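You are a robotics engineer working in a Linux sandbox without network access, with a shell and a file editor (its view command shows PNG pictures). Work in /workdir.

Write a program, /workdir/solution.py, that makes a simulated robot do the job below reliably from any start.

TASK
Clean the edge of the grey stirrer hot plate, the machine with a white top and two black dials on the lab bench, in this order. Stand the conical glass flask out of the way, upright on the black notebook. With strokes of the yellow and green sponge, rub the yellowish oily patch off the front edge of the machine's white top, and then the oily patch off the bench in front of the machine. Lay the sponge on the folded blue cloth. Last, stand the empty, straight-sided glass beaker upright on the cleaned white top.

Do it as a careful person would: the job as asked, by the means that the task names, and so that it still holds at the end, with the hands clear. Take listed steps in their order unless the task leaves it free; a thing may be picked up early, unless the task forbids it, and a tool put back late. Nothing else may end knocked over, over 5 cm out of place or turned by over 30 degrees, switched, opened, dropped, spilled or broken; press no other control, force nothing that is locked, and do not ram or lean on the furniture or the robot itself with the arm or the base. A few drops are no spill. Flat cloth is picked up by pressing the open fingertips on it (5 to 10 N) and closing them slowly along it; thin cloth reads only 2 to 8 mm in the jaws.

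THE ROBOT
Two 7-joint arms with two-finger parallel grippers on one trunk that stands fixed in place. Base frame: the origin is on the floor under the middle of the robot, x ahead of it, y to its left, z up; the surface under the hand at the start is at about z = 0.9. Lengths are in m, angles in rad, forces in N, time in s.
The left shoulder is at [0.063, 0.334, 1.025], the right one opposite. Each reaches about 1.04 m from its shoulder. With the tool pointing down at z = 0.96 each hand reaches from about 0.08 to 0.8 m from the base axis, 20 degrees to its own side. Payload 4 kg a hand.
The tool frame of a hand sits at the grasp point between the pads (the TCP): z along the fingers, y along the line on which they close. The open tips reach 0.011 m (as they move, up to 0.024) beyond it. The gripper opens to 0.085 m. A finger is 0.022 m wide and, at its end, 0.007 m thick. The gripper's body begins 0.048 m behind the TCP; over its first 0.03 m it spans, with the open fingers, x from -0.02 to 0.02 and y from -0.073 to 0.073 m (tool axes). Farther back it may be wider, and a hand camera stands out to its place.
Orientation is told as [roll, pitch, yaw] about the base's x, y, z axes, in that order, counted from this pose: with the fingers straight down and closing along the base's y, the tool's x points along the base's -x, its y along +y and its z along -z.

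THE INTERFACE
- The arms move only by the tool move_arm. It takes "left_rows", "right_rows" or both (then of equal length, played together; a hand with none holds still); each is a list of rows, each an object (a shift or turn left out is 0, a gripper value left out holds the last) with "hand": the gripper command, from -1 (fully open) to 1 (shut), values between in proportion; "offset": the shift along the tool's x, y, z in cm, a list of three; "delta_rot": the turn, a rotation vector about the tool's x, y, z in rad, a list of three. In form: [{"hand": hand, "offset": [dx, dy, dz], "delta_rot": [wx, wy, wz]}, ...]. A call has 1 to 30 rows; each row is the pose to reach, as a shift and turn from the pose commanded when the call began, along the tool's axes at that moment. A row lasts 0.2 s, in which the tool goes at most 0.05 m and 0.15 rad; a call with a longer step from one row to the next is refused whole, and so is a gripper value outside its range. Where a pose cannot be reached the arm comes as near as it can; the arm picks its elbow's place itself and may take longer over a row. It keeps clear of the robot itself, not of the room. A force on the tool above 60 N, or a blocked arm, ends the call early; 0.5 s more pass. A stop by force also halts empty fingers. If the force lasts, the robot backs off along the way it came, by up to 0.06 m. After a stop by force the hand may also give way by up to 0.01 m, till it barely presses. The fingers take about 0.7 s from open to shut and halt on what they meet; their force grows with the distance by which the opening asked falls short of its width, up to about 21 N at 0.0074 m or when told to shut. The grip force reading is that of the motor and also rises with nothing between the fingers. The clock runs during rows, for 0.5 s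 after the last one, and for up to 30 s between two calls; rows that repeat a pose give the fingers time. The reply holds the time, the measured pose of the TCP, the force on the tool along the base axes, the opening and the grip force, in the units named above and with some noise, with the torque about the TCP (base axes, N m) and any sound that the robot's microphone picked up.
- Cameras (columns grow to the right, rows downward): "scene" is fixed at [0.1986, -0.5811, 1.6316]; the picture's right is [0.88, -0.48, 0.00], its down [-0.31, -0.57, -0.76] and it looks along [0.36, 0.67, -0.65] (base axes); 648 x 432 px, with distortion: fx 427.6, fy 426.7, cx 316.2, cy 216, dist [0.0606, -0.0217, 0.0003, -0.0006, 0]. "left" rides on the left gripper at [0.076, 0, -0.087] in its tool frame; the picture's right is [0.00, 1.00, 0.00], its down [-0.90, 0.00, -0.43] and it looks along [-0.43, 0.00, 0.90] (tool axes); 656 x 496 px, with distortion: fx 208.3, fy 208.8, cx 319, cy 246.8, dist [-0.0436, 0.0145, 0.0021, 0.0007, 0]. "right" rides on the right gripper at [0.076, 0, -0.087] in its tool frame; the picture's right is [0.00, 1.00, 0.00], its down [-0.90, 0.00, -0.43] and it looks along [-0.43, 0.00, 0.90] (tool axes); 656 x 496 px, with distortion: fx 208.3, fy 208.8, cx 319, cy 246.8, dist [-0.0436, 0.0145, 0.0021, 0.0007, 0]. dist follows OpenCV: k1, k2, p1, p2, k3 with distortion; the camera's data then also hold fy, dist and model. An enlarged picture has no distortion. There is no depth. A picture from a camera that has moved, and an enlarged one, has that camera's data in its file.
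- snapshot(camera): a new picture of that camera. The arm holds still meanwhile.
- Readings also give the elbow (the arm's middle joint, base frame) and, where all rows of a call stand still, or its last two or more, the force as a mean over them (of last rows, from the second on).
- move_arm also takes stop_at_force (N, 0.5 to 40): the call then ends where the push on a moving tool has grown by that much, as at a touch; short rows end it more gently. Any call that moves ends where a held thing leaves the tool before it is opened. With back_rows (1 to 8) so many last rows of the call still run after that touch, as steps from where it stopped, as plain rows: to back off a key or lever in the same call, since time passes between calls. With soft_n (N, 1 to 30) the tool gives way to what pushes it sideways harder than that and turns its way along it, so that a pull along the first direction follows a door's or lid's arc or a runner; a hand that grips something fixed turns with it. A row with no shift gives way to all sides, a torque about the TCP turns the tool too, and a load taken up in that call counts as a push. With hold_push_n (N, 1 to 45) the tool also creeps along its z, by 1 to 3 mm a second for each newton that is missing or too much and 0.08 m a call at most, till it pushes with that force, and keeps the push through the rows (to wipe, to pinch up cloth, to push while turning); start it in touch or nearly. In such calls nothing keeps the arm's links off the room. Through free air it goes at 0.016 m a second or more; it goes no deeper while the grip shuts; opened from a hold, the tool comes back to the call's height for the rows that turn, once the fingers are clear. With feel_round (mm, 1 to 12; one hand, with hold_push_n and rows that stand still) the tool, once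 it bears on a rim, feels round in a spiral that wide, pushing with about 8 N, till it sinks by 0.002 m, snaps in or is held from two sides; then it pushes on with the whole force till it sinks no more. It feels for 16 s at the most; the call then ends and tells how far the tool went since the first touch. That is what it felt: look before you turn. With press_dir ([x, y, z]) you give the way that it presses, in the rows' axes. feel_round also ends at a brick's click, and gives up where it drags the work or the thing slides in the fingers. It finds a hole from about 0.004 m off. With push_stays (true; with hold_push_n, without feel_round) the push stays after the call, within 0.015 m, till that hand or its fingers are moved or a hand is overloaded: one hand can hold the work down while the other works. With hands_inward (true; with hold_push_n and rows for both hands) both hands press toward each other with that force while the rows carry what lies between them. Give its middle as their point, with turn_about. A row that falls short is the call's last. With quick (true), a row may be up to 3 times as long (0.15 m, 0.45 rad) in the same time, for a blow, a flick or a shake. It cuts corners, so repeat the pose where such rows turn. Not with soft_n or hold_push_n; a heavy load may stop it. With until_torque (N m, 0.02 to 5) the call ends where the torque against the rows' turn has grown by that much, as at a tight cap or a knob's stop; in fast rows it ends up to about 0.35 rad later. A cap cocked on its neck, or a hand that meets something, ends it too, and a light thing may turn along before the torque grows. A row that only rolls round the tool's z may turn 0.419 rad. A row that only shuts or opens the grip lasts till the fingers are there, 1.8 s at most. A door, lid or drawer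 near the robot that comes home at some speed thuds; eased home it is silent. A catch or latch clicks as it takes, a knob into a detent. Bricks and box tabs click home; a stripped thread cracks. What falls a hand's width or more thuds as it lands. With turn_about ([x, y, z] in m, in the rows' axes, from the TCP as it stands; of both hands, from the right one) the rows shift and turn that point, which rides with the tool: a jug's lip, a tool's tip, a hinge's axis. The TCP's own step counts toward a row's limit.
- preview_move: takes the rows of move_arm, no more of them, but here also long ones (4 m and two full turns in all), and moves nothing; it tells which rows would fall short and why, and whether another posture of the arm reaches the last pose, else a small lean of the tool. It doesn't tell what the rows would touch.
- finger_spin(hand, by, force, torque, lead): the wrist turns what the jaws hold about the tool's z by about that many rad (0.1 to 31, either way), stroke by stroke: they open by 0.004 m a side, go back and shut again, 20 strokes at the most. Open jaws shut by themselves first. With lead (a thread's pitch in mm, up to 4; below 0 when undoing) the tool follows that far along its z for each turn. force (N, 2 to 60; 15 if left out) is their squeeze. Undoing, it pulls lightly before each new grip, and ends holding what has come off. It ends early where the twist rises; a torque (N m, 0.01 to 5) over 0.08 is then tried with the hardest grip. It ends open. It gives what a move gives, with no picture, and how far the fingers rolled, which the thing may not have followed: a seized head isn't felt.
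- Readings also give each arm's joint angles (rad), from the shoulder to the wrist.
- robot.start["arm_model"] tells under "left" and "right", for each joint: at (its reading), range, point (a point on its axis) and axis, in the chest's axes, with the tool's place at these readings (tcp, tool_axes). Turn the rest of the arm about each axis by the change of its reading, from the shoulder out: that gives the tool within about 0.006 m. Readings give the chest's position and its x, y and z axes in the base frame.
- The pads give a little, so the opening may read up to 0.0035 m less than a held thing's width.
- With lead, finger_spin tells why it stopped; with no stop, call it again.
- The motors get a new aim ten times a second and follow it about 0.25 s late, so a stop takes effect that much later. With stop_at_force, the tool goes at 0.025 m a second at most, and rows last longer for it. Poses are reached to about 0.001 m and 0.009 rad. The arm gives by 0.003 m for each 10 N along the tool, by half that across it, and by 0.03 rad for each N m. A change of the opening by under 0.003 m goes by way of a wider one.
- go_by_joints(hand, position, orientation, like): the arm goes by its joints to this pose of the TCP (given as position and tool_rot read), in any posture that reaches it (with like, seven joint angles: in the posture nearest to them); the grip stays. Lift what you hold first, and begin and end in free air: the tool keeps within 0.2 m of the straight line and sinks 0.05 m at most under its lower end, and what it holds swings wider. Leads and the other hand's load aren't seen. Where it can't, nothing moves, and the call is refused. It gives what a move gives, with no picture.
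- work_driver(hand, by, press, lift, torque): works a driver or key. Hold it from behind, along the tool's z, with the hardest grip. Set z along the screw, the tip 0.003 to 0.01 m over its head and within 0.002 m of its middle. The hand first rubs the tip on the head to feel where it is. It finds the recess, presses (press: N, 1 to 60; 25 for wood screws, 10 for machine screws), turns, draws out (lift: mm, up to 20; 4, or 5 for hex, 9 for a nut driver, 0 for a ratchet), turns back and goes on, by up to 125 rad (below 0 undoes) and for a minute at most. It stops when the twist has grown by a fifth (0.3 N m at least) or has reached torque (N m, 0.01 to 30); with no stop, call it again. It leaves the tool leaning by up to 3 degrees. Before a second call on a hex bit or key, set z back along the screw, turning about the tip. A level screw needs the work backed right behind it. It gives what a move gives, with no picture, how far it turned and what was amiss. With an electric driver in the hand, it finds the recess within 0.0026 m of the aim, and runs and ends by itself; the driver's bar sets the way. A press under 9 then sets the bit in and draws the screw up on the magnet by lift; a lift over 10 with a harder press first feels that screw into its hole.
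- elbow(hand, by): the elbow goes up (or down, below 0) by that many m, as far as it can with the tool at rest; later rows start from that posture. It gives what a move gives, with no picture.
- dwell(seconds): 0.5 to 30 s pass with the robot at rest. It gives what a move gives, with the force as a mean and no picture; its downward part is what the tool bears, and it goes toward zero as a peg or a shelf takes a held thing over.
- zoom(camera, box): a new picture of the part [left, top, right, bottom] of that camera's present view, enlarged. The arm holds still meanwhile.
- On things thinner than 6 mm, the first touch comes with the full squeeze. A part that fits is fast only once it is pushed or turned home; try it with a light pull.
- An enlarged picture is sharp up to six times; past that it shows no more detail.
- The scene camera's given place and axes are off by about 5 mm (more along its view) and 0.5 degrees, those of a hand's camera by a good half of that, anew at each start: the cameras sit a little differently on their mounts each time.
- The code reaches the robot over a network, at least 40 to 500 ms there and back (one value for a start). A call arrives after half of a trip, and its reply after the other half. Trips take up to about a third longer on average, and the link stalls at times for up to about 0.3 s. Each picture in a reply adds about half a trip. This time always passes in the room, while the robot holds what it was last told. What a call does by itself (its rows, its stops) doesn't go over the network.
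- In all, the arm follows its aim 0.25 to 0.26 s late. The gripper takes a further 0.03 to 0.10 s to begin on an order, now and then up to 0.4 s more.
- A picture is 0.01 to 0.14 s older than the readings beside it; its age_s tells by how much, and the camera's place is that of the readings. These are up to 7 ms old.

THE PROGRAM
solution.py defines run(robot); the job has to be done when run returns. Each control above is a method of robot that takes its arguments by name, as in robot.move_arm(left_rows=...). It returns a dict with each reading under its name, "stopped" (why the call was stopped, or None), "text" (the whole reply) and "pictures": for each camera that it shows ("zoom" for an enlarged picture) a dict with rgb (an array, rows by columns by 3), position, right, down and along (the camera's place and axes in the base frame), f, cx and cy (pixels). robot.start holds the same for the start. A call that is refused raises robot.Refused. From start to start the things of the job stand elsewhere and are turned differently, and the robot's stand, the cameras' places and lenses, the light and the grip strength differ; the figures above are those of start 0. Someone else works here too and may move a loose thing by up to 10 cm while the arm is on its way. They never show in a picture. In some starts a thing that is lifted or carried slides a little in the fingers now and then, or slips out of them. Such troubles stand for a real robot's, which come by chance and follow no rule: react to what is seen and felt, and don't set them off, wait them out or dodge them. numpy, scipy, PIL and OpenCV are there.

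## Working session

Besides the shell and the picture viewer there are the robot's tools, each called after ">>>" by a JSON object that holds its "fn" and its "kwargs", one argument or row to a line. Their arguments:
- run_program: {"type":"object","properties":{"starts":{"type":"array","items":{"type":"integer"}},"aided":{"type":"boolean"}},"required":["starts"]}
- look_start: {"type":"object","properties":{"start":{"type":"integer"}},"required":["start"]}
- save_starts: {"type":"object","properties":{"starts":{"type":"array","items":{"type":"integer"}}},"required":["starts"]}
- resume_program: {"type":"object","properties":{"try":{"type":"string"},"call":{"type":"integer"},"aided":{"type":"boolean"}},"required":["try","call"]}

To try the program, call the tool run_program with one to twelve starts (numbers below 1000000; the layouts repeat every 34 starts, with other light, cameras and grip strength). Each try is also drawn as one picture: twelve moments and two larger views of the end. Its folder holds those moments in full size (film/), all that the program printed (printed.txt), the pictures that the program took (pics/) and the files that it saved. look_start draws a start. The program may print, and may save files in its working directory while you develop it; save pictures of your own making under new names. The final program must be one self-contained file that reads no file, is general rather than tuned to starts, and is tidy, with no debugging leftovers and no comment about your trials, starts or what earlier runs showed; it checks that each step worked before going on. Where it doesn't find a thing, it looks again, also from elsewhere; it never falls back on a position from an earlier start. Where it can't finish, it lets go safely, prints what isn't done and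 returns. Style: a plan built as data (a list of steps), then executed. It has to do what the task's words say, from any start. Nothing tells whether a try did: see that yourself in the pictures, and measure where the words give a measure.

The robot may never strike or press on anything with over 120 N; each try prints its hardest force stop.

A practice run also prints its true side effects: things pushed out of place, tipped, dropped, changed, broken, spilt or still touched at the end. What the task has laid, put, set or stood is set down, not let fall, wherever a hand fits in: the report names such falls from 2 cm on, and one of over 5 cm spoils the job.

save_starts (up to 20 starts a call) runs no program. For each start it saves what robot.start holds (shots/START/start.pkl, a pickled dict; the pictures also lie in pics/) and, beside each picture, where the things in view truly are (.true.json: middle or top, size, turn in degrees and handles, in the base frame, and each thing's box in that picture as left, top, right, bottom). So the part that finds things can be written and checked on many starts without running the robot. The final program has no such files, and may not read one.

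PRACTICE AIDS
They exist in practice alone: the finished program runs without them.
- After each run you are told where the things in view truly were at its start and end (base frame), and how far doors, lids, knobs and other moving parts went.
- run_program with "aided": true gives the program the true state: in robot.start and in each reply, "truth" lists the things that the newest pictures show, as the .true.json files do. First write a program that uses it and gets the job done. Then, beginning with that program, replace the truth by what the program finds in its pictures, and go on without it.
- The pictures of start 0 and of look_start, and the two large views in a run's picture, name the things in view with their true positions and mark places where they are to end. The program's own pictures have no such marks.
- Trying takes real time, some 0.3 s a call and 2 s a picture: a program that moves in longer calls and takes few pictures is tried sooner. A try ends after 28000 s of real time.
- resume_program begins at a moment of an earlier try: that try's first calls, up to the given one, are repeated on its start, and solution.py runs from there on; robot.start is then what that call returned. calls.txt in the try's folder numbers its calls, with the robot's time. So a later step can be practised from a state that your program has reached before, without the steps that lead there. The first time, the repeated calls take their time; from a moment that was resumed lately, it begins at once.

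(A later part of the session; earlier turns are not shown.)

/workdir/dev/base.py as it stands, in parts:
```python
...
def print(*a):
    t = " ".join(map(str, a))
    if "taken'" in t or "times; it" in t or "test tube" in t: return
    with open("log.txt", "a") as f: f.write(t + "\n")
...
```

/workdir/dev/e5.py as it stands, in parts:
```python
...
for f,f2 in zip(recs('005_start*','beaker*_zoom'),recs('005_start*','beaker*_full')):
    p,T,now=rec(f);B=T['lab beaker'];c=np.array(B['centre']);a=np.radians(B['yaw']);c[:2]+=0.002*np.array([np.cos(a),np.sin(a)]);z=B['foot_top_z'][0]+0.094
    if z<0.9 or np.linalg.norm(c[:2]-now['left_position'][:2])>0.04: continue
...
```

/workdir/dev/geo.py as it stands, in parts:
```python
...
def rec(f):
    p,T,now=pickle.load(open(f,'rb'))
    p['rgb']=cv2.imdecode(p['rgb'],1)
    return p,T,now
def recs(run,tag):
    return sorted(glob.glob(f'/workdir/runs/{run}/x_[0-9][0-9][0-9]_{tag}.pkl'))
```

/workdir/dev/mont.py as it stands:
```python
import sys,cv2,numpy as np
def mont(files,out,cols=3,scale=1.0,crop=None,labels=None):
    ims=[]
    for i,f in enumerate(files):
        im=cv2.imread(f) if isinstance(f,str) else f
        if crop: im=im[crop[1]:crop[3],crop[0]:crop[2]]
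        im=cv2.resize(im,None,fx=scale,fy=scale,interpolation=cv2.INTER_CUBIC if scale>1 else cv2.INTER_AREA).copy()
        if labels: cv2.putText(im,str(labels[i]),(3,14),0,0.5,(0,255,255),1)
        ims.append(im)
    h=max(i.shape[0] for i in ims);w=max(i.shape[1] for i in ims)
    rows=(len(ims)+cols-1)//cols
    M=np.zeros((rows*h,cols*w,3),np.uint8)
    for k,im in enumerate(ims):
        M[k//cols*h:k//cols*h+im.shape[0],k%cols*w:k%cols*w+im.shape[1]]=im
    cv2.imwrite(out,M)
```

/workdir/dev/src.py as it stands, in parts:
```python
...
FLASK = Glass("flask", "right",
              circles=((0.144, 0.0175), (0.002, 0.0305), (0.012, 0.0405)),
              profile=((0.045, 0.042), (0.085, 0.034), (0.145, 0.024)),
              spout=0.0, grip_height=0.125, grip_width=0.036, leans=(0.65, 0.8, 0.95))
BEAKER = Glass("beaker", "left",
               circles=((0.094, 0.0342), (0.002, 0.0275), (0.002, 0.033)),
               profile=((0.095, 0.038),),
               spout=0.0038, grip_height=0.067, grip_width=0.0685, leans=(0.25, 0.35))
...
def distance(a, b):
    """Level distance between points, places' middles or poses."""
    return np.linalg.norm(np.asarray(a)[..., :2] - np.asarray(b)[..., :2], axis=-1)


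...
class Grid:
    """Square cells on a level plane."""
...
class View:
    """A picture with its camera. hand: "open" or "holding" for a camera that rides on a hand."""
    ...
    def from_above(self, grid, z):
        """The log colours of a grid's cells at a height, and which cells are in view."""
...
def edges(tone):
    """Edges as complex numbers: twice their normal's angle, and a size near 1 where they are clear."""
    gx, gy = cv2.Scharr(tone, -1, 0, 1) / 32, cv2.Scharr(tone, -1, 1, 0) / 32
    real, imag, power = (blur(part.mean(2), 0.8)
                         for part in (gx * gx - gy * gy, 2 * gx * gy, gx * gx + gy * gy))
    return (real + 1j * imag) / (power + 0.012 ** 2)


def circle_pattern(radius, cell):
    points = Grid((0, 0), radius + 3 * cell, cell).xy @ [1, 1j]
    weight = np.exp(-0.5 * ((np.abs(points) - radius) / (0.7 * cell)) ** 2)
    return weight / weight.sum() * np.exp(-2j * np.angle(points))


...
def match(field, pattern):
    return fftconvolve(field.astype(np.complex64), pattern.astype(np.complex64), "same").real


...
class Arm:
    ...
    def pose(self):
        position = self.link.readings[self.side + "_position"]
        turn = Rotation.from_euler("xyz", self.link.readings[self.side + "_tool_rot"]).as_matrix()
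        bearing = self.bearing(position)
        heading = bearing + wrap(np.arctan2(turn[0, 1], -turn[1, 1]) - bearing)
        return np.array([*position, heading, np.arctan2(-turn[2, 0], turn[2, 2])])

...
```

>>> {"fn": "run_program", "kwargs": {
  "starts": [1,4,5,6,7,8,9,10],
  "aided": true
}}

```text
start 1: the program ran to its end; ended at 476 s after 246 calls; force stops 0; side effects: none; picture: runs/012_start1/film.png
truly, at the start (base frame, m): conical flask middle [0.608, 0.07, 1.072], turned 90.0 degrees; notebook middle [0.44, -0.306, 0.906], turned -171.0 degrees; sponge middle [0.516, -0.117, 0.916]; folded cleaning cloth middle [0.69, -0.16, 0.91], turned 90.0 degrees; lab beaker middle [0.336, 0.161, 0.947], turned -16.0 degrees; plate top [0.628, 0.07, 1.0], turned -90.0 degrees; lab balance side door middle [0.568, 0.239, 1.091], slid to 0.0 (shut 0.0, open 0.108); stirrer plate heat dial middle [0.471, 0.115, 0.95], turned to 270.0 degrees (shut 270.0, open 0.0); stirrer plate stir dial middle [0.471, 0.025, 0.95], turned to 0.0 degrees (shut 0.0, open 180.0); lab balance tare button middle [0.423, 0.278, 0.951], slid to -0.0 (shut 0.0, open 0.002); stirring rod middle [0.318, -0.35, 0.903], turned -87.0 degrees; stirrer plate middle [0.613, 0.07, 0.95], turned -90.0 degrees; balance pan middle [0.568, 0.34, 0.993], turned 90.0 degrees; lab balance middle [0.543, 0.34, 1.055], turned -90.0 degrees; measuring cylinder middle [0.668, -0.32, 1.025], turned -90.0 degrees
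truly, at the end (base frame, m): conical flask middle [0.437, -0.305, 0.985], turned 57.0 degrees; notebook middle [0.44, -0.306, 0.906], turned -171.0 degrees; sponge middle [0.667, -0.164, 0.936]; folded cleaning cloth middle [0.69, -0.16, 0.91], turned 90.0 degrees; lab beaker middle [0.626, 0.074, 1.047], turned -17.0 degrees; plate top [0.628, 0.07, 1.0], turned -90.0 degrees; lab balance side door middle [0.568, 0.239, 1.091], slid to 0.0 (shut 0.0, open 0.108); lab balance tare button middle [0.423, 0.278, 0.951], slid to -0.0 (shut 0.0, open 0.002); stirrer plate stir dial middle [0.471, 0.025, 0.95], turned to 0.0 degrees (shut 0.0, open 180.0); balance pan middle [0.568, 0.34, 0.993], turned 90.0 degrees; lab balance middle [0.543, 0.34, 1.055], turned -90.0 degrees; stirrer plate heat dial middle [0.471, 0.115, 0.95], turned to 270.0 degrees (shut 270.0, open 0.0); stirrer plate middle [0.613, 0.07, 0.95], turned -90.0 degrees; measuring cylinder middle [0.668, -0.32, 1.025], turned -90.0 degrees
truly, parts that move: lab balance side door slides from 0 (shut) to 108 (open) mm: 0 at the start, 0 to 0 on the way, 0 at the end; stirrer plate heat dial turns from 270 (shut) to 0 (open) degrees: 270 at the start, 270 to 270 on the way, 270 at the end; stirrer plate stir dial turns from 0 (shut) to 180 (open) degrees: 0 at the start, 0 to 0 on the way, 0 at the end; lab balance tare button slides from 0 (shut) to 2 (open) mm: -0 at the start, -0 to -0 on the way, -0 at the end; right lab bench gas tap turns from 0 (shut) to 88 (open) degrees: 0 at the start, 0 to 0 on the way, 0 at the end; top lab bench drawer slides from 0 (shut) to 525 (open) mm: 0 at the start, 0 to 0 on the way, 0 at the end; second lab bench drawer slides from 0 (shut) to 525 (open) mm: 0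 at the start, 0 to 0 on the way, 0 at the end; socket switch turns from -7 (shut) to 7 (open) degrees: -7 at the start, -7 to -7 on the way, -7 at the end
All steps are done.

start 4: the program ran to its end; ended at 310 s after 189 calls; force stops 0; side effects: none; picture: runs/012_start4/film.png
truly, at the start (base frame, m): conical flask middle [0.597, 0.121, 1.072], turned -146.0 degrees; notebook middle [0.47, -0.26, 0.906], turned 90.0 degrees; sponge middle [0.441, -0.068, 0.916]; folded cleaning cloth middle [0.69, -0.11, 0.91], turned 90.0 degrees; lab beaker middle [0.342, 0.202, 0.947], turned -172.0 degrees; plate top [0.628, 0.12, 1.0], turned -90.0 degrees; stirrer plate heat dial middle [0.471, 0.165, 0.95], turned to 270.0 degrees (shut 270.0, open 0.0); lab balance side door middle [0.568, 0.289, 1.091], slid to 0.0 (shut 0.0, open 0.108); stirrer plate stir dial middle [0.471, 0.075, 0.95], turned to 0.0 degrees (shut 0.0, open 180.0); lab balance tare button middle [0.423, 0.328, 0.951], slid to -0.0 (shut 0.0, open 0.002); stirring rod middle [0.318, -0.3, 0.903], turned -87.0 degrees; stirrer plate middle [0.613, 0.12, 0.95], turned -90.0 degrees; balance pan middle [0.568, 0.39, 0.993], turned 90.0 degrees; lab balance middle [0.543, 0.39, 1.055], turned -90.0 degrees; measuring cylinder middle [0.668, -0.27, 1.025], turned -90.0 degrees
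truly, at the end (base frame, m): conical flask middle [0.48, -0.252, 0.985], turned 171.0 degrees; notebook middle [0.47, -0.26, 0.906], turned 90.0 degrees; sponge middle [0.67, -0.11, 0.936]; folded cleaning cloth middle [0.69, -0.11, 0.91], turned 90.0 degrees; lab beaker middle [0.627, 0.122, 1.047], turned -163.0 degrees; plate top [0.628, 0.12, 1.0], turned -90.0 degrees; lab balance side door middle [0.568, 0.289, 1.091], slid to 0.0 (shut 0.0, open 0.108); lab balance tare button middle [0.423, 0.328, 0.951], slid to -0.0 (shut 0.0, open 0.002); balance pan middle [0.568, 0.39, 0.993], turned 90.0 degrees; stirrer plate stir dial middle [0.471, 0.075, 0.95], turned to 0.0 degrees (shut 0.0, open 180.0); lab balance middle [0.543, 0.39, 1.055], turned -90.0 degrees; stirrer plate heat dial middle [0.471, 0.165, 0.95], turned to 270.0 degrees (shut 270.0, open 0.0); measuring cylinder middle [0.668, -0.27, 1.025], turned -90.0 degrees; stirring rod middle [0.318, -0.3, 0.903], turned -87.0 degrees
truly, parts that move: stirrer plate heat dial turns from 270 (shut) to 0 (open) degrees: 270 at the start, 270 to 270 on the way, 270 at the end; lab balance side door slides from 0 (shut) to 108 (open) mm: 0 at the start, 0 to 0 on the way, 0 at the end; stirrer plate stir dial turns from 0 (shut) to 180 (open) degrees: 0 at the start, 0 to 0 on the way, 0 at the end; lab balance tare button slides from 0 (shut) to 2 (open) mm: -0 at the start, -0 to -0 on the way, -0 at the end; right lab bench gas tap turns from 0 (shut) to 88 (open) degrees: 0 at the start, 0 to 0 on the way, 0 at the end; top lab bench drawer slides from 0 (shut) to 525 (open) mm: 0 at the start, 0 to 0 on the way, 0 at the end; second lab bench drawer slides from 0 (shut) to 525 (open) mm: 0 at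 the start, 0 to 0 on the way, 0 at the end; socket switch turns from -7 (shut) to 7 (open) degrees: -7 at the start, -7 to -7 on the way, -7 at the end
All steps are done.

start 5: the program ran to its end; ended at 88 s after 54 calls; force stops 0; side effects: none; picture: runs/012_start5/film.png
truly, at the start (base frame, m): conical flask middle [0.572, 0.177, 1.072], turned -5.0 degrees; notebook middle [0.408, -0.238, 0.906], turned -98.0 degrees; sponge middle [0.314, -0.02, 0.916]; folded cleaning cloth middle [0.64, -0.06, 0.91], turned 90.0 degrees; lab beaker middle [0.356, 0.262, 0.947], turned -49.0 degrees; plate top [0.578, 0.17, 1.0], turned -90.0 degrees; lab balance side door middle [0.518, 0.339, 1.091], slid to 0.0 (shut 0.0, open 0.108); stirrer plate heat dial middle [0.421, 0.215, 0.95], turned to 270.0 degrees (shut 270.0, open 0.0); stirrer plate stir dial middle [0.421, 0.125, 0.95], turned to 0.0 degrees (shut 0.0, open 180.0); lab balance tare button middle [0.373, 0.378, 0.951], slid to -0.0 (shut 0.0, open 0.002); measuring cylinder middle [0.618, -0.22, 1.025], turned -90.0 degrees; stirring rod middle [0.268, -0.25, 0.903], turned -87.0 degrees; stirrer plate middle [0.562, 0.17, 0.95], turned -90.0 degrees; balance pan middle [0.518, 0.44, 0.993], turned 90.0 degrees; lab balance middle [0.493, 0.44, 1.055], turned -90.0 degrees; test tube rack middle [0.428, -0.44, 0.937], turned -90.0 degrees
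truly, at the end (base frame, m): conical flask middle [0.407, -0.235, 0.985], turned -35.0 degrees; notebook middle [0.408, -0.238, 0.906], turned -98.0 degrees; sponge middle [0.314, -0.02, 0.916]; folded cleaning cloth middle [0.64, -0.06, 0.91], turned 90.0 degrees; lab beaker middle [0.356, 0.262, 0.947], turned -49.0 degrees; plate top [0.578, 0.17, 1.0], turned -90.0 degrees; lab balance side door middle [0.518, 0.339, 1.091], slid to 0.0 (shut 0.0, open 0.108); lab balance tare button middle [0.373, 0.378, 0.951], slid to -0.0 (shut 0.0, open 0.002); balance pan middle [0.518, 0.44, 0.993], turned 90.0 degrees; stirrer plate heat dial middle [0.421, 0.215, 0.95], turned to 270.0 degrees (shut 270.0, open 0.0); lab balance middle [0.493, 0.44, 1.055], turned -90.0 degrees; measuring cylinder middle [0.618, -0.22, 1.025], turned -90.0 degrees; stirrer plate stir dial middle [0.421, 0.125, 0.95], turned to 0.0 degrees (shut 0.0, open 180.0); test tube middle [0.817, -0.171, 1.299], turned 158.0 degrees; test tube middle [0.817, -0.201, 1.299], turned 158.0 degrees; test tube middle [0.817, -0.231, 1.299], turned 158.0 degrees
truly, parts that move: lab balance side door slides from 0 (shut) to 108 (open) mm: 0 at the start, 0 to 0 on the way, 0 at the end; stirrer plate heat dial turns from 270 (shut) to 0 (open) degrees: 270 at the start, 270 to 270 on the way, 270 at the end; stirrer plate stir dial turns from 0 (shut) to 180 (open) degrees: 0 at the start, 0 to 0 on the way, 0 at the end; lab balance tare button slides from 0 (shut) to 2 (open) mm: -0 at the start, -0 to -0 on the way, -0 at the end; right lab bench gas tap turns from 0 (shut) to 88 (open) degrees: 0 at the start, 0 to 0 on the way, 0 at the end
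Could not take the sponge: there is no room to get at the sponge.
Could not take the sponge: there is no room to get at the sponge.
Could not take the sponge: there is no room to get at the sponge.
Could not take the sponge: there is no room to get at the sponge.
Could not take the sponge: there is no room to get at the sponge.
Not done: take the sponge; rub the oil off the white top; rub the oil off the bench; lay the sponge on the cloth; take the right hand clear; stand the beaker on the white top; take the left hand clear.

start 6: the program ran to its end; ended at 360 s after 218 calls; force stops 0; side effects: none; picture: runs/012_start6/film.png
truly, at the start (base frame, m): conical flask middle [0.553, 0.138, 1.072], turned 130.0 degrees; notebook middle [0.403, -0.28, 0.906], turned -94.0 degrees; sponge middle [0.344, -0.022, 0.916]; folded cleaning cloth middle [0.697, -0.121, 0.91], turned -79.0 degrees; lab beaker middle [0.29, 0.296, 0.947], turned 90.0 degrees; plate top [0.578, 0.12, 1.0], turned -90.0 degrees; lab balance side door middle [0.518, 0.289, 1.091], slid to 0.0 (shut 0.0, open 0.108); stirrer plate heat dial middle [0.421, 0.165, 0.95], turned to 270.0 degrees (shut 270.0, open 0.0); stirrer plate stir dial middle [0.421, 0.075, 0.95], turned to 0.0 degrees (shut 0.0, open 180.0); lab balance tare button middle [0.373, 0.328, 0.951], slid to -0.0 (shut 0.0, open 0.002); stirrer plate middle [0.563, 0.12, 0.95], turned -90.0 degrees; stirring rod middle [0.268, -0.3, 0.903], turned -87.0 degrees; balance pan middle [0.518, 0.39, 0.993], turned 90.0 degrees; measuring cylinder middle [0.618, -0.27, 1.025], turned -90.0 degrees; lab balance middle [0.493, 0.39, 1.055], turned -90.0 degrees
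truly, at the end (base frame, m): conical flask middle [0.403, -0.279, 0.985], turned 95.0 degrees; notebook middle [0.403, -0.28, 0.906], turned -94.0 degrees; sponge middle [0.677, -0.126, 0.936]; folded cleaning cloth middle [0.695, -0.122, 0.91], turned -79.0 degrees; lab beaker middle [0.578, 0.12, 1.047], turned 111.0 degrees; plate top [0.578, 0.12, 1.0], turned -90.0 degrees; lab balance side door middle [0.518, 0.289, 1.091], slid to 0.0 (shut 0.0, open 0.108); lab balance tare button middle [0.373, 0.328, 0.951], slid to -0.0 (shut 0.0, open 0.002); balance pan middle [0.518, 0.39, 0.993], turned 90.0 degrees; lab balance middle [0.493, 0.39, 1.055], turned -90.0 degrees; stirrer plate stir dial middle [0.421, 0.075, 0.95], turned to 0.0 degrees (shut 0.0, open 180.0); stirrer plate heat dial middle [0.421, 0.165, 0.95], turned to 270.0 degrees (shut 270.0, open 0.0); measuring cylinder middle [0.618, -0.27, 1.025], turned -90.0 degrees; test tube middle [0.817, -0.221, 1.299], turned 158.0 degrees; test tube middle [0.817, -0.251, 1.299], turned 158.0 degrees; stirrer plate middle [0.563, 0.12, 0.95], turned -90.0 degrees
truly, parts that move: lab balance side door slides from 0 (shut) to 108 (open) mm: 0 at the start, 0 to 0 on the way, 0 at the end; stirrer plate heat dial turns from 270 (shut) to 0 (open) degrees: 270 at the start, 270 to 270 on the way, 270 at the end; stirrer plate stir dial turns from 0 (shut) to 180 (open) degrees: 0 at the start, 0 to 0 on the way, 0 at the end; lab balance tare button slides from 0 (shut) to 2 (open) mm: -0 at the start, -0 to -0 on the way, -0 at the end; right lab bench gas tap turns from 0 (shut) to 88 (open) degrees: 0 at the start, 0 to 0 on the way, 0 at the end; top lab bench drawer slides from 0 (shut) to 525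 (open) mm: 0 at the start, 0 to 0 on the way, 0 at the end; socket switch turns from -7 (shut) to 7 (open) degrees: -7 at the start, -7 to -7 on the way, -7 at the end; second socket switch turns from -7 (shut) to 7 (open) degrees: 7 at the start, 7 to 7 on the way, 7 at the end
Could not stand the flask on the notebook: the flask slid down in the fingers.
Could not stand the flask on the notebook: the flask slid down in the fingers.
Could not stand the flask on the notebook: the flask slid down in the fingers.
Could not stand the flask on the notebook: the flask slid down in the fingers.
All steps are done.

start 7: the program ran to its end; ended at 344 s after 181 calls; force stops 0; side effects: none; picture: runs/012_start7/film.png
truly, at the start (base frame, m): conical flask middle [0.558, 0.12, 1.072], turned 90.0 degrees; notebook middle [0.42, -0.26, 0.906], turned 90.0 degrees; sponge middle [0.325, -0.076, 0.916]; folded cleaning cloth middle [0.64, -0.11, 0.91], turned 90.0 degrees; lab beaker middle [0.29, 0.296, 0.947], turned 90.0 degrees; plate top [0.578, 0.12, 1.0], turned -90.0 degrees; lab balance side door middle [0.518, 0.289, 1.091], slid to 0.0 (shut 0.0, open 0.108); stirrer plate heat dial middle [0.421, 0.165, 0.95], turned to 270.0 degrees (shut 270.0, open 0.0); lab balance tare button middle [0.373, 0.328, 0.951], slid to -0.0 (shut 0.0, open 0.002); stirrer plate stir dial middle [0.421, 0.075, 0.95], turned to 0.0 degrees (shut 0.0, open 180.0); balance pan middle [0.518, 0.39, 0.993], turned 90.0 degrees; stirrer plate middle [0.563, 0.12, 0.95], turned -90.0 degrees; lab balance middle [0.493, 0.39, 1.055], turned -90.0 degrees; stirring rod middle [0.268, -0.3, 0.903], turned -87.0 degrees; measuring cylinder middle [0.618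, -0.27, 1.025], turned -90.0 degrees
truly, at the end (base frame, m): conical flask middle [0.42, -0.258, 0.985], turned 60.0 degrees; notebook middle [0.42, -0.26, 0.906], turned 90.0 degrees; sponge middle [0.622, -0.111, 0.936]; folded cleaning cloth middle [0.64, -0.11, 0.91], turned 90.0 degrees; lab beaker middle [0.577, 0.117, 1.047], turned 111.0 degrees; plate top [0.578, 0.12, 1.0], turned -90.0 degrees; lab balance side door middle [0.518, 0.289, 1.091], slid to 0.0 (shut 0.0, open 0.108); lab balance tare button middle [0.373, 0.328, 0.951], slid to -0.0 (shut 0.0, open 0.002); balance pan middle [0.518, 0.39, 0.993], turned 90.0 degrees; lab balance middle [0.493, 0.39, 1.055], turned -90.0 degrees; stirrer plate stir dial middle [0.421, 0.075, 0.95], turned to 0.0 degrees (shut 0.0, open 180.0); stirrer plate heat dial middle [0.421, 0.165, 0.95], turned to 270.0 degrees (shut 270.0, open 0.0); measuring cylinder middle [0.618, -0.27, 1.025], turned -90.0 degrees; test tube middle [0.817, -0.221, 1.299], turned 158.0 degrees; stirrer plate middle [0.563, 0.12, 0.95], turned -90.0 degrees; test tube middle [0.817, -0.251, 1.299], turned 158.0 degrees
truly, parts that move: lab balance side door slides from 0 (shut) to 108 (open) mm: 0 at the start, 0 to 0 on the way, 0 at the end; stirrer plate heat dial turns from 270 (shut) to 0 (open) degrees: 270 at the start, 270 to 270 on the way, 270 at the end; lab balance tare button slides from 0 (shut) to 2 (open) mm: -0 at the start, -0 to -0 on the way, -0 at the end; stirrer plate stir dial turns from 0 (shut) to 180 (open) degrees: 0 at the start, 0 to 0 on the way, 0 at the end; right lab bench gas tap turns from 0 (shut) to 88 (open) degrees: 0 at the start, 0 to 0 on the way, 0 at the end; top lab bench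 drawer slides from 0 (shut) to 525 (open) mm: 0 at the start, 0 to 0 on the way, 0 at the end; socket switch turns from -7 (shut) to 7 (open) degrees: -7 at the start, -7 to -7 on the way, -7 at the end; second socket switch turns from -7 (shut) to 7 (open) degrees: 7 at the start, 7 to 7 on the way, 7 at the end
All steps are done.

start 8: the program ran to its end; ended at 559 s after 261 calls; force stops 0; side effects: none; picture: runs/012_start8/film.png
truly, at the start (base frame, m): conical flask middle [0.658, 0.17, 1.072], turned 90.0 degrees; notebook middle [0.52, -0.21, 0.906], turned 90.0 degrees; sponge middle [0.55, -0.032, 0.916]; folded cleaning cloth middle [0.803, -0.054, 0.91], turned -82.0 degrees; lab beaker middle [0.38, 0.253, 0.947], turned -100.0 degrees; plate top [0.678, 0.17, 1.0], turned -90.0 degrees; stirrer plate heat dial middle [0.521, 0.215, 0.95], turned to 270.0 degrees (shut 270.0, open 0.0); stirrer plate stir dial middle [0.521, 0.125, 0.95], turned to 0.0 degrees (shut 0.0, open 180.0); lab balance side door middle [0.618, 0.339, 1.091], slid to 0.0 (shut 0.0, open 0.108); stirring rod middle [0.368, -0.25, 0.903], turned -87.0 degrees; lab balance tare button middle [0.473, 0.378, 0.951], slid to -0.0 (shut 0.0, open 0.002); stirrer plate middle [0.662, 0.17, 0.95], turned -90.0 degrees; measuring cylinder middle [0.718, -0.22, 1.025], turned -90.0 degrees; balance pan middle [0.618, 0.44, 0.993], turned 90.0 degrees
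truly, at the end (base frame, m): conical flask middle [0.525, -0.21, 0.985], turned 64.0 degrees; notebook middle [0.52, -0.21, 0.906], turned 90.0 degrees; sponge middle [0.801, -0.055, 0.936]; folded cleaning cloth middle [0.804, -0.054, 0.91], turned -82.0 degrees; lab beaker middle [0.683, 0.171, 1.047], turned -65.0 degrees; plate top [0.678, 0.17, 1.0], turned -90.0 degrees; lab balance tare button middle [0.473, 0.378, 0.951], slid to -0.0 (shut 0.0, open 0.002); lab balance side door middle [0.618, 0.339, 1.091], slid to 0.0 (shut 0.0, open 0.108); stirring rod middle [0.368, -0.25, 0.903], turned -87.0 degrees; stirrer plate heat dial middle [0.521, 0.215, 0.95], turned to 270.0 degrees (shut 270.0, open 0.0); stirrer plate stir dial middle [0.521, 0.125, 0.95], turned to 0.0 degrees (shut 0.0, open 180.0); balance pan middle [0.618, 0.44, 0.993], turned 90.0 degrees; measuring cylinder middle [0.718, -0.22, 1.025], turned -90.0 degrees; lab balance middle [0.593, 0.44, 1.055], turned -90.0 degrees
truly, parts that move: stirrer plate heat dial turns from 270 (shut) to 0 (open) degrees: 270 at the start, 270 to 270 on the way, 270 at the end; stirrer plate stir dial turns from 0 (shut) to 180 (open) degrees: 0 at the start, 0 to 0 on the way, 0 at the end; lab balance side door slides from 0 (shut) to 108 (open) mm: 0 at the start, 0 to 0 on the way, 0 at the end; lab balance tare button slides from 0 (shut) to 2 (open) mm: -0 at the start, -0 to -0 on the way, -0 at the end; right lab bench gas tap turns from 0 (shut) to 88 (open) degrees: 0 at the start, 0 to 0 on the way, 0 at the end; socket switch turns from -7 (shut) to 7 (open) degrees: -7 at the start, -7 to -7 on the way, -7 at the end; top lab bench drawer slides from 0 (shut) to 525 (open) mm: 0 at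 the start, 0 to 0 on the way, 0 at the end; second lab bench drawer slides from 0 (shut) to 525 (open) mm: 0 at the start, 0 to 0 on the way, 0 at the end
All steps are done.

start 9: the program ran to its end; ended at 422 s after 257 calls; force stops 0; side effects: none; picture: runs/012_start9/film.png
truly, at the start (base frame, m): conical flask middle [0.539, 0.172, 1.072], turned -65.0 degrees; notebook middle [0.409, -0.249, 0.906], turned -87.0 degrees; sponge middle [0.305, 0.01, 0.916]; folded cleaning cloth middle [0.64, -0.06, 0.91], turned 90.0 degrees; lab beaker middle [0.329, 0.269, 0.947], turned 64.0 degrees; plate top [0.578, 0.17, 1.0], turned -90.0 degrees; lab balance side door middle [0.518, 0.339, 1.091], slid to 0.0 (shut 0.0, open 0.108); stirrer plate heat dial middle [0.421, 0.215, 0.95], turned to 270.0 degrees (shut 270.0, open 0.0); stirrer plate stir dial middle [0.421, 0.125, 0.95], turned to 0.0 degrees (shut 0.0, open 180.0); lab balance tare button middle [0.373, 0.378, 0.951], slid to -0.0 (shut 0.0, open 0.002); stirrer plate middle [0.562, 0.17, 0.95], turned -90.0 degrees; measuring cylinder middle [0.618, -0.22, 1.025], turned -90.0 degrees; stirring rod middle [0.268, -0.25, 0.903], turned -87.0 degrees; balance pan middle [0.518, 0.44, 0.993], turned 90.0 degrees; lab balance middle [0.493, 0.44, 1.055], turned -90.0 degrees
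truly, at the end (base frame, m): conical flask middle [0.409, -0.246, 0.985], turned -98.0 degrees; notebook middle [0.409, -0.249, 0.906], turned -87.0 degrees; sponge middle [0.621, -0.056, 0.936]; folded cleaning cloth middle [0.64, -0.061, 0.91], turned 90.0 degrees; lab beaker middle [0.573, 0.169, 1.047], turned 27.0 degrees; plate top [0.578, 0.17, 1.0], turned -90.0 degrees; lab balance side door middle [0.518, 0.339, 1.091], slid to 0.0 (shut 0.0, open 0.108); lab balance tare button middle [0.373, 0.378, 0.951], slid to -0.0 (shut 0.0, open 0.002); balance pan middle [0.518, 0.44, 0.993], turned 90.0 degrees; stirrer plate heat dial middle [0.421, 0.215, 0.95], turned to 270.0 degrees (shut 270.0, open 0.0); lab balance middle [0.493, 0.44, 1.055], turned -90.0 degrees; measuring cylinder middle [0.618, -0.22, 1.025], turned -90.0 degrees; stirrer plate stir dial middle [0.421, 0.125, 0.95], turned to 0.0 degrees (shut 0.0, open 180.0); test tube middle [0.817, -0.171, 1.299], turned 158.0 degrees; test tube middle [0.817, -0.201, 1.299], turned 158.0 degrees; test tube middle [0.817, -0.231, 1.299], turned 158.0 degrees
truly, parts that move: lab balance side door slides from 0 (shut) to 108 (open) mm: 0 at the start, 0 to 0 on the way, 0 at the end; stirrer plate heat dial turns from 270 (shut) to 0 (open) degrees: 270 at the start, 270 to 270 on the way, 270 at the end; stirrer plate stir dial turns from 0 (shut) to 180 (open) degrees: 0 at the start, 0 to 0 on the way, 0 at the end; lab balance tare button slides from 0 (shut) to 2 (open) mm: -0 at the start, -0 to -0 on the way, -0 at the end; right lab bench gas tap turns from 0 (shut) to 88 (open) degrees: 0 at the start, 0 to 0 on the way, 0 at the end; top lab bench drawer slides from 0 (shut) to 525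 (open) mm: 0 at the start, 0 to 0 on the way, 0 at the end; socket switch turns from -7 (shut) to 7 (open) degrees: -7 at the start, -7 to -7 on the way, -7 at the end; second socket switch turns from -7 (shut) to 7 (open) degrees: 7 at the start, 7 to 7 on the way, 7 at the end
Could not stand the beaker on the white top: the beaker slid down in the fingers.
All steps are done.

start 10: the program ran to its end; ended at 507 s after 239 calls; force stops 0; side effects: none; picture: runs/012_start10/film.png
truly, at the start (base frame, m): conical flask middle [0.56, 0.056, 1.072], turned 123.0 degrees; notebook middle [0.428, -0.289, 0.906], turned -1.0 degrees; sponge middle [0.442, -0.117, 0.916]; folded cleaning cloth middle [0.658, -0.145, 0.91], turned 92.0 degrees; lab beaker middle [0.344, 0.165, 0.947], turned -107.0 degrees; lab balance side door middle [0.518, 0.239, 1.091], slid to 0.0 (shut 0.0, open 0.108); stirrer plate heat dial middle [0.421, 0.115, 0.95], turned to 270.0 degrees (shut 270.0, open 0.0); stirrer plate stir dial middle [0.421, 0.025, 0.95], turned to 0.0 degrees (shut 0.0, open 180.0); lab balance tare button middle [0.373, 0.278, 0.951], slid to -0.0 (shut 0.0, open 0.002); balance pan middle [0.518, 0.34, 0.993], turned 90.0 degrees; stirrer plate middle [0.562, 0.07, 0.95], turned -90.0 degrees; lab balance middle [0.493, 0.34, 1.055], turned -90.0 degrees; stirring rod middle [0.268, -0.35, 0.903], turned -87.0 degrees; measuring cylinder middle [0.618, -0.32, 1.025], turned -90.0 degrees
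truly, at the end (base frame, m): conical flask middle [0.429, -0.294, 0.985], turned 91.0 degrees; notebook middle [0.428, -0.289, 0.906], turned -1.0 degrees; sponge middle [0.64, -0.143, 0.936]; folded cleaning cloth middle [0.659, -0.145, 0.91], turned 92.0 degrees; lab beaker middle [0.579, 0.071, 1.047], turned -74.0 degrees; plate top [0.578, 0.07, 1.0], turned -90.0 degrees; lab balance side door middle [0.518, 0.239, 1.091], slid to 0.0 (shut 0.0, open 0.108); lab balance tare button middle [0.373, 0.278, 0.951], slid to -0.0 (shut 0.0, open 0.002); balance pan middle [0.518, 0.34, 0.993], turned 90.0 degrees; lab balance middle [0.493, 0.34, 1.055], turned -90.0 degrees; stirrer plate stir dial middle [0.421, 0.025, 0.95], turned to 0.0 degrees (shut 0.0, open 180.0); stirrer plate heat dial middle [0.421, 0.115, 0.95], turned to 270.0 degrees (shut 270.0, open 0.0); stirrer plate middle [0.562, 0.07, 0.95], turned -90.0 degrees; measuring cylinder middle [0.618, -0.32, 1.025], turned -90.0 degrees; bottle marked sample a middle [0.838, -0.03, 1.288], turned -60.0 degrees; test tube middle [0.817, -0.271, 1.299], turned 158.0 degrees
truly, parts that move: lab balance side door slides from 0 (shut) to 108 (open) mm: 0 at the start, 0 to 0 on the way, 0 at the end; stirrer plate heat dial turns from 270 (shut) to 0 (open) degrees: 270 at the start, 270 to 270 on the way, 270 at the end; stirrer plate stir dial turns from 0 (shut) to 180 (open) degrees: 0 at the start, 0 to 0 on the way, 0 at the end; lab balance tare button slides from 0 (shut) to 2 (open) mm: -0 at the start, -0 to -0 on the way, -0 at the end; right lab bench gas tap turns from 0 (shut) to 88 (open) degrees: 0 at the start, 0 to 0 on the way, 0 at the end; top lab bench drawer slides from 0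 (shut) to 525 (open) mm: 0 at the start, 0 to 0 on the way, 0 at the end; second lab bench drawer slides from 0 (shut) to 525 (open) mm: 0 at the start, 0 to 0 on the way, 0 at the end; socket switch turns from -7 (shut) to 7 (open) degrees: -7 at the start, -7 to -7 on the way, -7 at the end
Could not stand the flask on the notebook: the flask slid down in the fingers.
Could not stand the flask on the notebook: the flask slid down in the fingers.
All steps are done.
```

```bash
cd /workdir; for s in 1 4 5 6 7 8 9 10; do echo "$s flask: $(grep 'rim_sag flask' runs/012_start$s/log.txt | sed 's/.*=> //' | tr -d '\n') beaker: $(grep 'rim_sag beaker' runs/012_start$s/log.txt | sed 's/.*=> //' | tr -d '\n') $(grep -h 'find_cyl\|find_bal' runs/012_start$s/log.txt | sed 's/.*=> //' | tr '\n' ' ')"; done; grep -A25 -m1 "STEP stand the beaker" runs/012_start9/log.txt | grep -A12 "take_glass 3" | cut -c1-200; grep -m1 -A6 "take_glass 3" runs/012_start6/log.txt | cut -c1-200
cd dev; python3 - <<'E'
from geo import *
from mont import mont
import glob
ims=[]
for r in('012_start6','012_start10'):
    ims+=[rec(recs(r,'take_glass_right')[0])[0]['rgb'][150:330,230:410,::-1],rec(recs(r,'held_sag_right')[0])[0]['rgb'][150:330,230:410,::-1]]
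ims+=[rec(f)[0]['rgb'][140:400,190:450,::-1] for f in recs('012_start9','held_sag_left')[:4]]
mont([cv2.resize(i,(320,320),interpolation=cv2.INTER_CUBIC) for i in ims],'m1.png',4,1)
E
```

```text
1 flask: -0.0060 0.0090 -0.0030  beaker: 0.0030 0.0060 0.0060 0.0030  [0.661, -0.309] score 0.47 [0.566, 0.3365] score 0.54 
4 flask: -0.0060 0.0060 0.0210  beaker: 0.0000 0.0000 0.0030 0.0030  [0.661, -0.261] score 0.53 [0.566, 0.3895] score 0.53 
5 flask: -0.0060 0.0090 0.0000  beaker:  [0.61, -0.213] score 0.58 [0.5205, 0.445] score 0.63 
6 flask: -0.0060 0.0300 -0.0060 0.0270 -0.0060 0.0270 -0.0030 0.0240 -0.0090 0.0120 -0.0030  beaker: 0.0000 0.0030 0.0030 0.0030  [0.613, -0.375] score 0.46 [0.5205, 0.392] score 0.64 
7 flask: -0.0090 0.0090 0.0000  beaker: 0.0000 0.0000 0.0000 0.0000  [0.613, -0.264] score 0.56 [0.523, 0.393] score 0.63 
8 flask: -0.0090 0.0060 -0.0090  beaker: -0.0030 0.0000 0.0000 -0.0030  [0.715, -0.216] score 0.45 [0.622, 0.4475] score 0.50 
9 flask: -0.0030 0.0120 0.0060  beaker: 0.0060 0.0450 0.0030 0.0060 0.0060 0.0030  [0.613, -0.213] score 0.45 [0.5165, 0.44] score 0.64 
10 flask: -0.0090 0.0360 -0.0090 0.0360 -0.0090 0.0090 -0.0060  beaker: -0.0030 -0.0030 -0.0030 -0.0060  [0.616, -0.315] score 0.63 [0.5205, 0.345] score 0.59 
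  222 372.5 l take_glass 3 [0.3272, 0.2694, 0.968] [0.005, 0.252, -2.866] F [-0.3, -0.4, 0.6] w 0.0689 43.8 el [-0.0, 0.32, 1.44] q [-0.2, -0.1, -0.5, 2.3, 0.1, 0.8, -0.6]  
      * lab beaker [0.33, 0.268, 0.966] 1 60.0
  223 374.9 l lift_glass 9 [0.3282, 0.2697, 1.029] [-0.003, 0.249, -2.878] F [-0.1, 0.1, -0.9] w 0.0683 44.3 el [-0.03, 0.32, 1.44] q [-0.2, -0.2, -0.5, 2.1, 0.0, 1.0, -0.5]  
    > 224 rim_sag beaker [0.3282, 0.2697, 1.029, 0.2643, 0.249] => 0.0450 
SETBACK
STEP free the left hand
      * lab beaker [0.33, 0.267, 0.948] 1 60.0
  225 377.9 l touch_down 30 [0.3283, 0.2689, 1.0113] [-0.005, 0.248, -2.876] F [-0.8, -0.3, 1.3] w 0.0683 44.0 el [-0.03, 0.32, 1.44] q [-0.2, -0.2, -0.5, 2.2, 0.0, 0.9, -0.6] stopped in row 10 (left 
  226 378.9 l touch_down 23 [0.3287, 0.268, 1.0114] [0.0, 0.249, -2.876] F [-0.7, 0.2, 0.1] w 0.0683 43.2 el [-0.03, 0.32, 1.44] q [-0.2, -0.2, -0.5, 2.2, 0.0, 0.9, -0.6] stopped in row 2 (left hand):
  227 380.4 l release 3 [0.3286, 0.2681, 1.0115] [0.009, 0.251, -2.875] F [0.6, 0.3, 0.7] w 0.0768 0.0 el [-0.03, 0.31, 1.44] q [-0.2, -0.2, -0.5, 2.2, 0.0, 0.9, -0.5]  
  228 381.9 l release 3 [0.3286, 0.2681, 1.0115] [0.009, 0.251, -2.875] F [-0.7, 0.0, 0.4] w 0.0854 0.1 el [-0.03, 0.31, 1.44] q [-0.2, -0.2, -0.5, 2.2, 0.0, 0.9, -0.5]  
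  229 384.0 l release 7 [0.3071, 0.2631, 1.0886] [0.0, 0.25, -2.876] F [0.4, 0.0, -0.1] w 0.0854 0.0 el [-0.07, 0.31, 1.42] q [-0.2, -0.3, -0.4, 2.0, -0.0, 1.2, -0.5]  
STEP free the right hand
  17 28.5 r take_glass 3 [0.554, 0.1392, 1.1258] [0.005, 0.647, -2.365] F [0.2, -0.8, 0.0] w 0.0371 26.6 el [0.2, -0.22, 1.4] q [0.7, 0.4, -0.1, 1.2, 0.0, 0.8, -0.0]  
      * conical flask [0.553, 0.138, 1.096] 0 130.0
  18 30.1 r lift_glass 5 [0.5543, 0.1388, 1.1492] [-0.003, 0.651, -2.372] F [0.3, -0.7, -0.5] w 0.0371 26.7 el [0.2, -0.22, 1.41] q [0.7, 0.4, -0.1, 1.2, 0.0, 0.9, -0.0]  
    > 19 rim_sag flask [0.5543, 0.1388, 1.1492, 0.7714, 0.651] => 0.0300 
SETBACK
STEP free the left hand
STEP free the right hand
```

View /workdir/dev/m1.png

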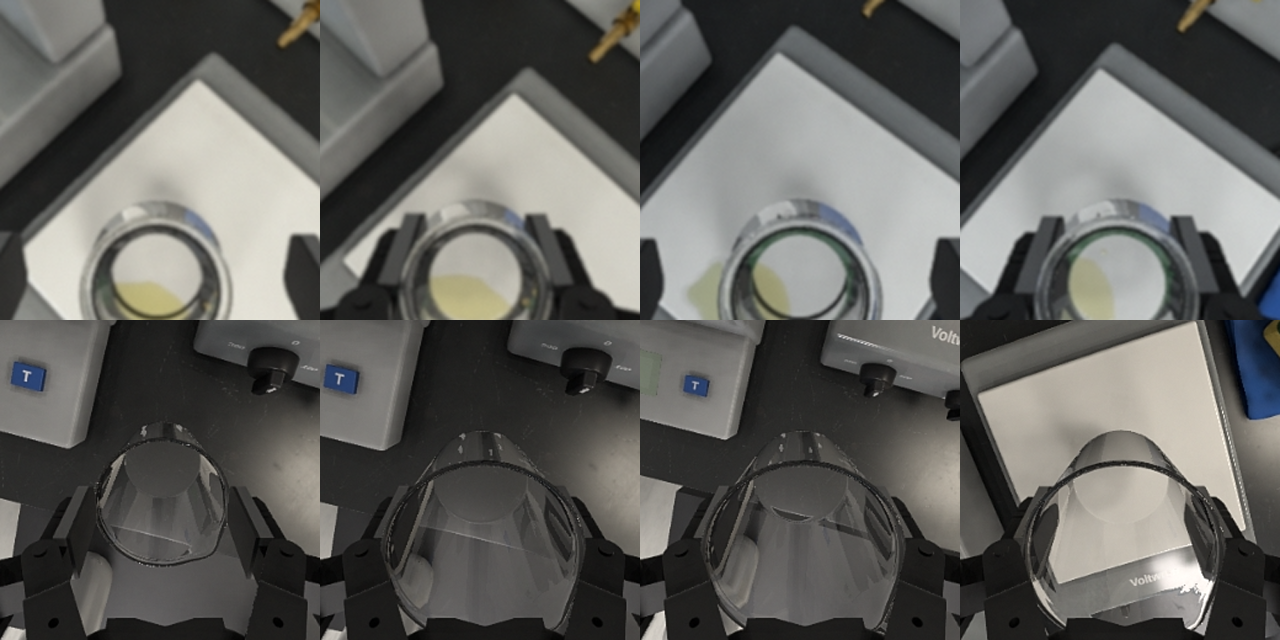

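```bash
cd /workdir; grep -m1 -A4 "STEP take the sponge" runs/012_start5/log.txt | cut -c1-200; cd dev; cat > e8.py <<'E'
from geo import rec,recs
from src import *
import re,glob,sys
for r in sys.argv[2:]:
  for l in open(f'/workdir/runs/{r}/log.txt'):
    m=re.search(r'> (\d+) rim_sag (\w+) (\[.*?\])',l)
    if m and m[2]==sys.argv[1]:
        f=glob.glob(f'/workdir/runs/{r}/x_{int(m[1]):03d}_*.pkl')[0];p,T,_=rec(f);pose=np.array(eval(m[3]))
        glass=FLASK if m[2]=='flask' else BEAKER;view=View(p,'holding')
        t=T['conical flask' if glass is FLASK else 'lab beaker']
        grid = Grid(pose, 0.056, 0.001);height, radius = glass.circles[0]
        pattern, close = circle_pattern(radius + (0.0025 if glass is FLASK else 0.001), grid.cell), distance(grid.xy, pose) < 0.014
        rim = pose[2] - glass.grip_height + height
        fits=[(match(edges(view.from_above(grid, rim - sag)[0]), pattern) * close).max() for sag in np.arange(-0.009, 0.055, 0.003)]
        print(r[-7:],f.split('/')[-1][6:10],'%5.3f'%(rim+0.001-t['foot_top_z'][1]),' '.join('%2d'%(100*x) for x in fits))
E
python3 e8.py flask 012_start{1,4,5,7,8,9,10}; python3 e8.py beaker 012_start{4,9}
```

```text
STEP take the sponge
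    > 43 find_sponge 0.9000 => None 
    > 43 find_sponge 0.9130 => None 
    > 43 find_sponge 0.9200 => None 
    > 43 find_sponge 1.0000 => None 
_start1 take 0.001 75 80 83 87 91 94 95 95 97 97 97 96 94 91 87 86 86 87 88 88 88 88
_start1 held -0.000 57 58 62 66 74 79 81 83 85 87 88 86 83 84 85 87 87 87 87 85 84 85
_start1 held -0.000 64 66 66 71 80 85 87 87 87 88 88 86 83 79 77 79 80 79 76 75 76 76
_start4 take -0.000 56 69 79 85 89 90 90 91 94 96 97 97 96 95 92 89 86 86 87 88 88 88
_start4 held -0.000 48 54 61 65 70 72 74 79 82 85 88 90 91 90 87 85 86 87 88 90 90 89
_start4 held 0.025 52 55 55 54 50 47 51 59 62 65 69 73 77 80 82 82 82 84 85 86 88 89
_start5 take 0.001 58 71 79 84 89 92 94 96 97 98 97 97 95 92 87 88 88 88 88 88 88 87
_start5 held 0.000 50 54 57 62 69 75 79 81 83 86 88 88 86 83 85 87 87 88 88 87 86 86
_start5 held 0.001 59 63 66 68 70 74 78 81 84 87 88 87 84 79 79 78 76 75 74 74 71 67
_start7 take -0.001 74 80 84 90 93 95 96 96 97 97 97 95 93 88 87 86 86 87 87 88 87 86
_start7 held 0.001 55 59 60 69 76 80 82 83 84 87 89 88 85 82 85 87 88 89 88 86 84 85
_start7 held 0.001 58 62 66 67 71 76 79 81 85 88 88 88 84 79 79 75 73 71 72 71 70 70
_start8 take 0.000 88 91 94 95 96 97 97 98 97 95 93 89 86 85 86 87 88 88 88 88 87 88
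_start8 held -0.001 65 67 73 77 79 81 84 87 88 87 84 82 84 85 86 86 85 86 89 91 94 96
_start8 held 0.000 66 70 74 78 81 84 87 87 86 80 73 72 71 67 64 63 61 61 60 62 65 68
_start9 take 0.001 62 68 74 81 85 87 88 91 93 96 97 97 96 95 93 90 88 88 88 89 89 88
_start9 held 0.002 60 61 60 59 61 64 66 72 77 81 84 87 89 89 87 86 86 87 88 88 88 87
_start9 held 0.001 51 56 60 61 62 68 73 77 81 84 86 87 87 84 79 76 74 70 70 69 68 65
start10 take -0.001 78 86 91 94 95 95 96 97 97 96 94 90 87 85 84 84 85 86 87 87 86 86
start10 held -0.001 57 60 68 74 78 80 82 84 86 86 84 82 82 83 83 82 82 81 85 87 90 92
start10 take 0.000 74 80 88 93 95 95 95 96 97 97 96 93 89 85 85 84 85 86 86 87 87 86
start10 held 0.000 57 61 62 70 75 79 80 82 84 86 86 85 82 81 83 83 83 82 83 87 89 92
start10 take 0.001 76 81 88 93 95 95 96 97 97 96 95 92 88 87 86 85 86 87 88 87 87 86
start10 held 0.001 60 63 67 74 78 80 81 83 86 87 86 84 82 84 85 86 86 85 86 88 90 91
start10 held -0.001 65 66 70 78 82 84 85 88 90 89 86 81 75 72 68 68 69 70 71 72 74 76
_start4 take -0.000 41 41 44 55 60 62 61 56 48 43 42 36 29 29 28 32 37 38 36 34 32 33
_start4 held 0.000 33 39 48 55 61 63 60 62 55 50 45 30 31 28 32 32 32 32 30 27 25 24
_start4 held -0.001 35 37 46 57 63 64 66 63 59 54 48 41 32 31 32 32 29 27 27 24 24 24
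_start4 held 0.000 40 45 54 61 69 73 71 70 66 61 57 59 58 52 51 51 50 51 52 53 58 59
_start9 take 0.001 42 42 41 48 59 68 73 68 59 56 53 49 40 38 37 38 40 43 43 41 45 45
_start9 held 0.043 27 26 30 32 40 50 47 45 41 40 39 39 38 40 44 45 48 62 72 77 78 79
_start9 take -0.002 44 44 42 55 61 59 63 64 60 57 53 46 39 39 38 38 39 42 45 44 45 41
_start9 held -0.001 37 34 42 48 56 60 62 65 65 62 55 47 43 39 40 41 41 39 39 39 39 37
_start9 held -0.001 37 34 38 47 56 59 61 63 65 64 57 46 41 36 36 37 37 35 34 33 33 32
_start9 held -0.001 36 42 46 55 63 63 64 63 64 61 52 52 54 52 47 44 40 43 48 51 52 51
```

```bash
cd /workdir; grep -m1 -A24 "STEP take the sponge" runs/012_start5/log.txt | grep -v "None *$" | cut -c1-200; grep -m1 "find_sponge" runs/012_start5/log.txt;  grep -m1 -A24 "take_glass 3" runs/012_start4/log.txt | cut -c1-130
```

```text
STEP take the sponge
  46 78.1 r locate 9 [0.3588, -0.2491, 1.2798] [0.005, 0.651, -2.864] F [0.2, 0.4, 0.3] w 0.0847 0.2 el [-0.11, -0.38, 1.41] q [0.3, -0.4, 0.0, 1.6, -0.0, 1.3, 0.0]  
  47 80.6 r locate J [0.3838, -0.1789, 1.2802] [0.002, 0.487, -3.006] F [0.3, -0.1, -0.8] w 0.0847 0.0 el [0.0, -0.37, 1.44] q [0.6, -0.2, -0.0, 1.4, 0.2, 1.5, -0.4]  
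  48 82.6 r locate J [0.4098, -0.11, 1.2801] [0.002, 0.332, -3.142] F [1.2, -0.9, 0.3] w 0.0847 0.1 el [0.1, -0.3, 1.44] q [0.8, 0.1, 0.1, 1.0, 0.2, 1.7, -0.6]  
    > 50 find_sponge 0.9000 => (0.8430 0.4381 z0.900 yaw36) 
    > 6 find_sponge 0.9000 => None 
  17 29.0 r take_glass 3 [0.5951, 0.1197, 1.1251] [-0.005, 0.649, -2.433] F [-0.4, -0.5, 0.0] w 0.0363 43.5 el [0.22, -0.21, 1.4] 
      * conical flask [0.598, 0.121, 1.096] 0 -146.0
  18 30.6 r lift_glass 5 [0.5957, 0.1196, 1.1489] [-0.003, 0.647, -2.433] F [0.2, -0.5, -1.1] w 0.0363 43.7 el [0.22, -0.21, 1.4] 
    > 19 rim_sag flask [0.5957, 0.1196, 1.1489, 0.7104, 0.647] => 0.0060 
    > choose glass_stand [[0.47, -0.254, 1.038, 0.1941, 0.65], [0.4225, -0.2633, 1.1017, 0.1941, 0.65]] room 0.1436
      * conical flask [0.572, 0.032, 1.073] 1 -167.0
  20 32.3 r stand_glass J [0.5639, 0.0257, 1.1508] [-0.007, 0.649, -2.562] F [0.2, -0.1, 2.0] w 0.0374 44.3 el [0.17, -0.29, 1.43]
      * conical flask [0.542, -0.063, 1.071] 1 -175.0
  21 33.6 r stand_glass J [0.5325, -0.0676, 1.149] [-0.002, 0.651, -2.69] F [-0.1, -0.6, -1.4] w 0.0374 43.7 el [0.1, -0.32, 1.44]
      * conical flask [0.511, -0.157, 1.071] 1 178.0
  22 35.7 r stand_glass J [0.5011, -0.1604, 1.1489] [0.004, 0.646, -2.815] F [-0.1, -0.6, -1.6] w 0.0374 43.8 el [0.04, -0.34, 1.4
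      * conical flask [0.48, -0.251, 1.071] 1 171.0
  23 36.8 r stand_glass J [0.4696, -0.2537, 1.1492] [0.0, 0.651, -2.946] F [-0.6, -0.3, -1.4] w 0.0374 44.4 el [-0.02, -0.35, 1.44
    > 24 find_slab [.] notebook (0.4700 -0.2540 z0.913 yaw90) => (0.4780 -0.2540 z0.913 yaw93) score 0.36
    > 25 rim_sag flask [0.4696, -0.2537, 1.1492, 0.1956, 0.651] => 0.0210 
      * conical flask [0.482, -0.252, 1.004] 1 171.0
  26 39.7 r stand_glass 6 [0.4714, -0.2545, 1.0823] [0.0, 0.649, -2.945] F [-0.3, 0.5, -1.4] w 0.0374 43.4 el [-0.0, -0.34, 1.44] 
    > 27 find_slab [.] notebook (0.4700 -0.2540 z0.913 yaw90) => (0.4700 -0.2580 z0.913 yaw90) score 0.54
      * conical flask [0.481, -0.252, 0.986] 0 171.0
  28 42.6 r touch_down 23 [0.4713, -0.2541, 1.0638] [0.0, 0.647, -2.946] F [-0.3, -0.1, -0.2] w 0.0374 44.6 el [0.01, -0.34, 1.44]
  29 43.7 r touch_down 16 [0.4702, -0.2545, 1.0637] [0.0, 0.653, -2.946] F [-0.6, -0.2, -0.5] w 0.0374 44.0 el [0.01, -0.34, 1.44]
  30 45.1 r release 3 [0.4702, -0.2545, 1.0638] [0.0, 0.653, -2.944] F [0.4, -0.4, 0.3] w 0.0454 0.1 el [0.01, -0.34, 1.44] q [0.2
  31 46.6 r release 3 [0.4702, -0.2545, 1.0638] [0.0, 0.653, -2.944] F [0.0, -0.2, -0.6] w 0.0852 0.1 el [0.0, -0.34, 1.44] q [0.2
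  32 48.6 r release 7 [0.4227, -0.2639, 1.1272] [0.0, 0.655, -2.947] F [0.5, -0.3, 0.3] w 0.0852 0.1 el [-0.07, -0.36, 1.42] q [0.
    > 34 measure_glass flask (0.4700 -0.2540 z0.913 yaw0) => (0.4780 -0.2516 z0.913 yaw0) score 0.62
```

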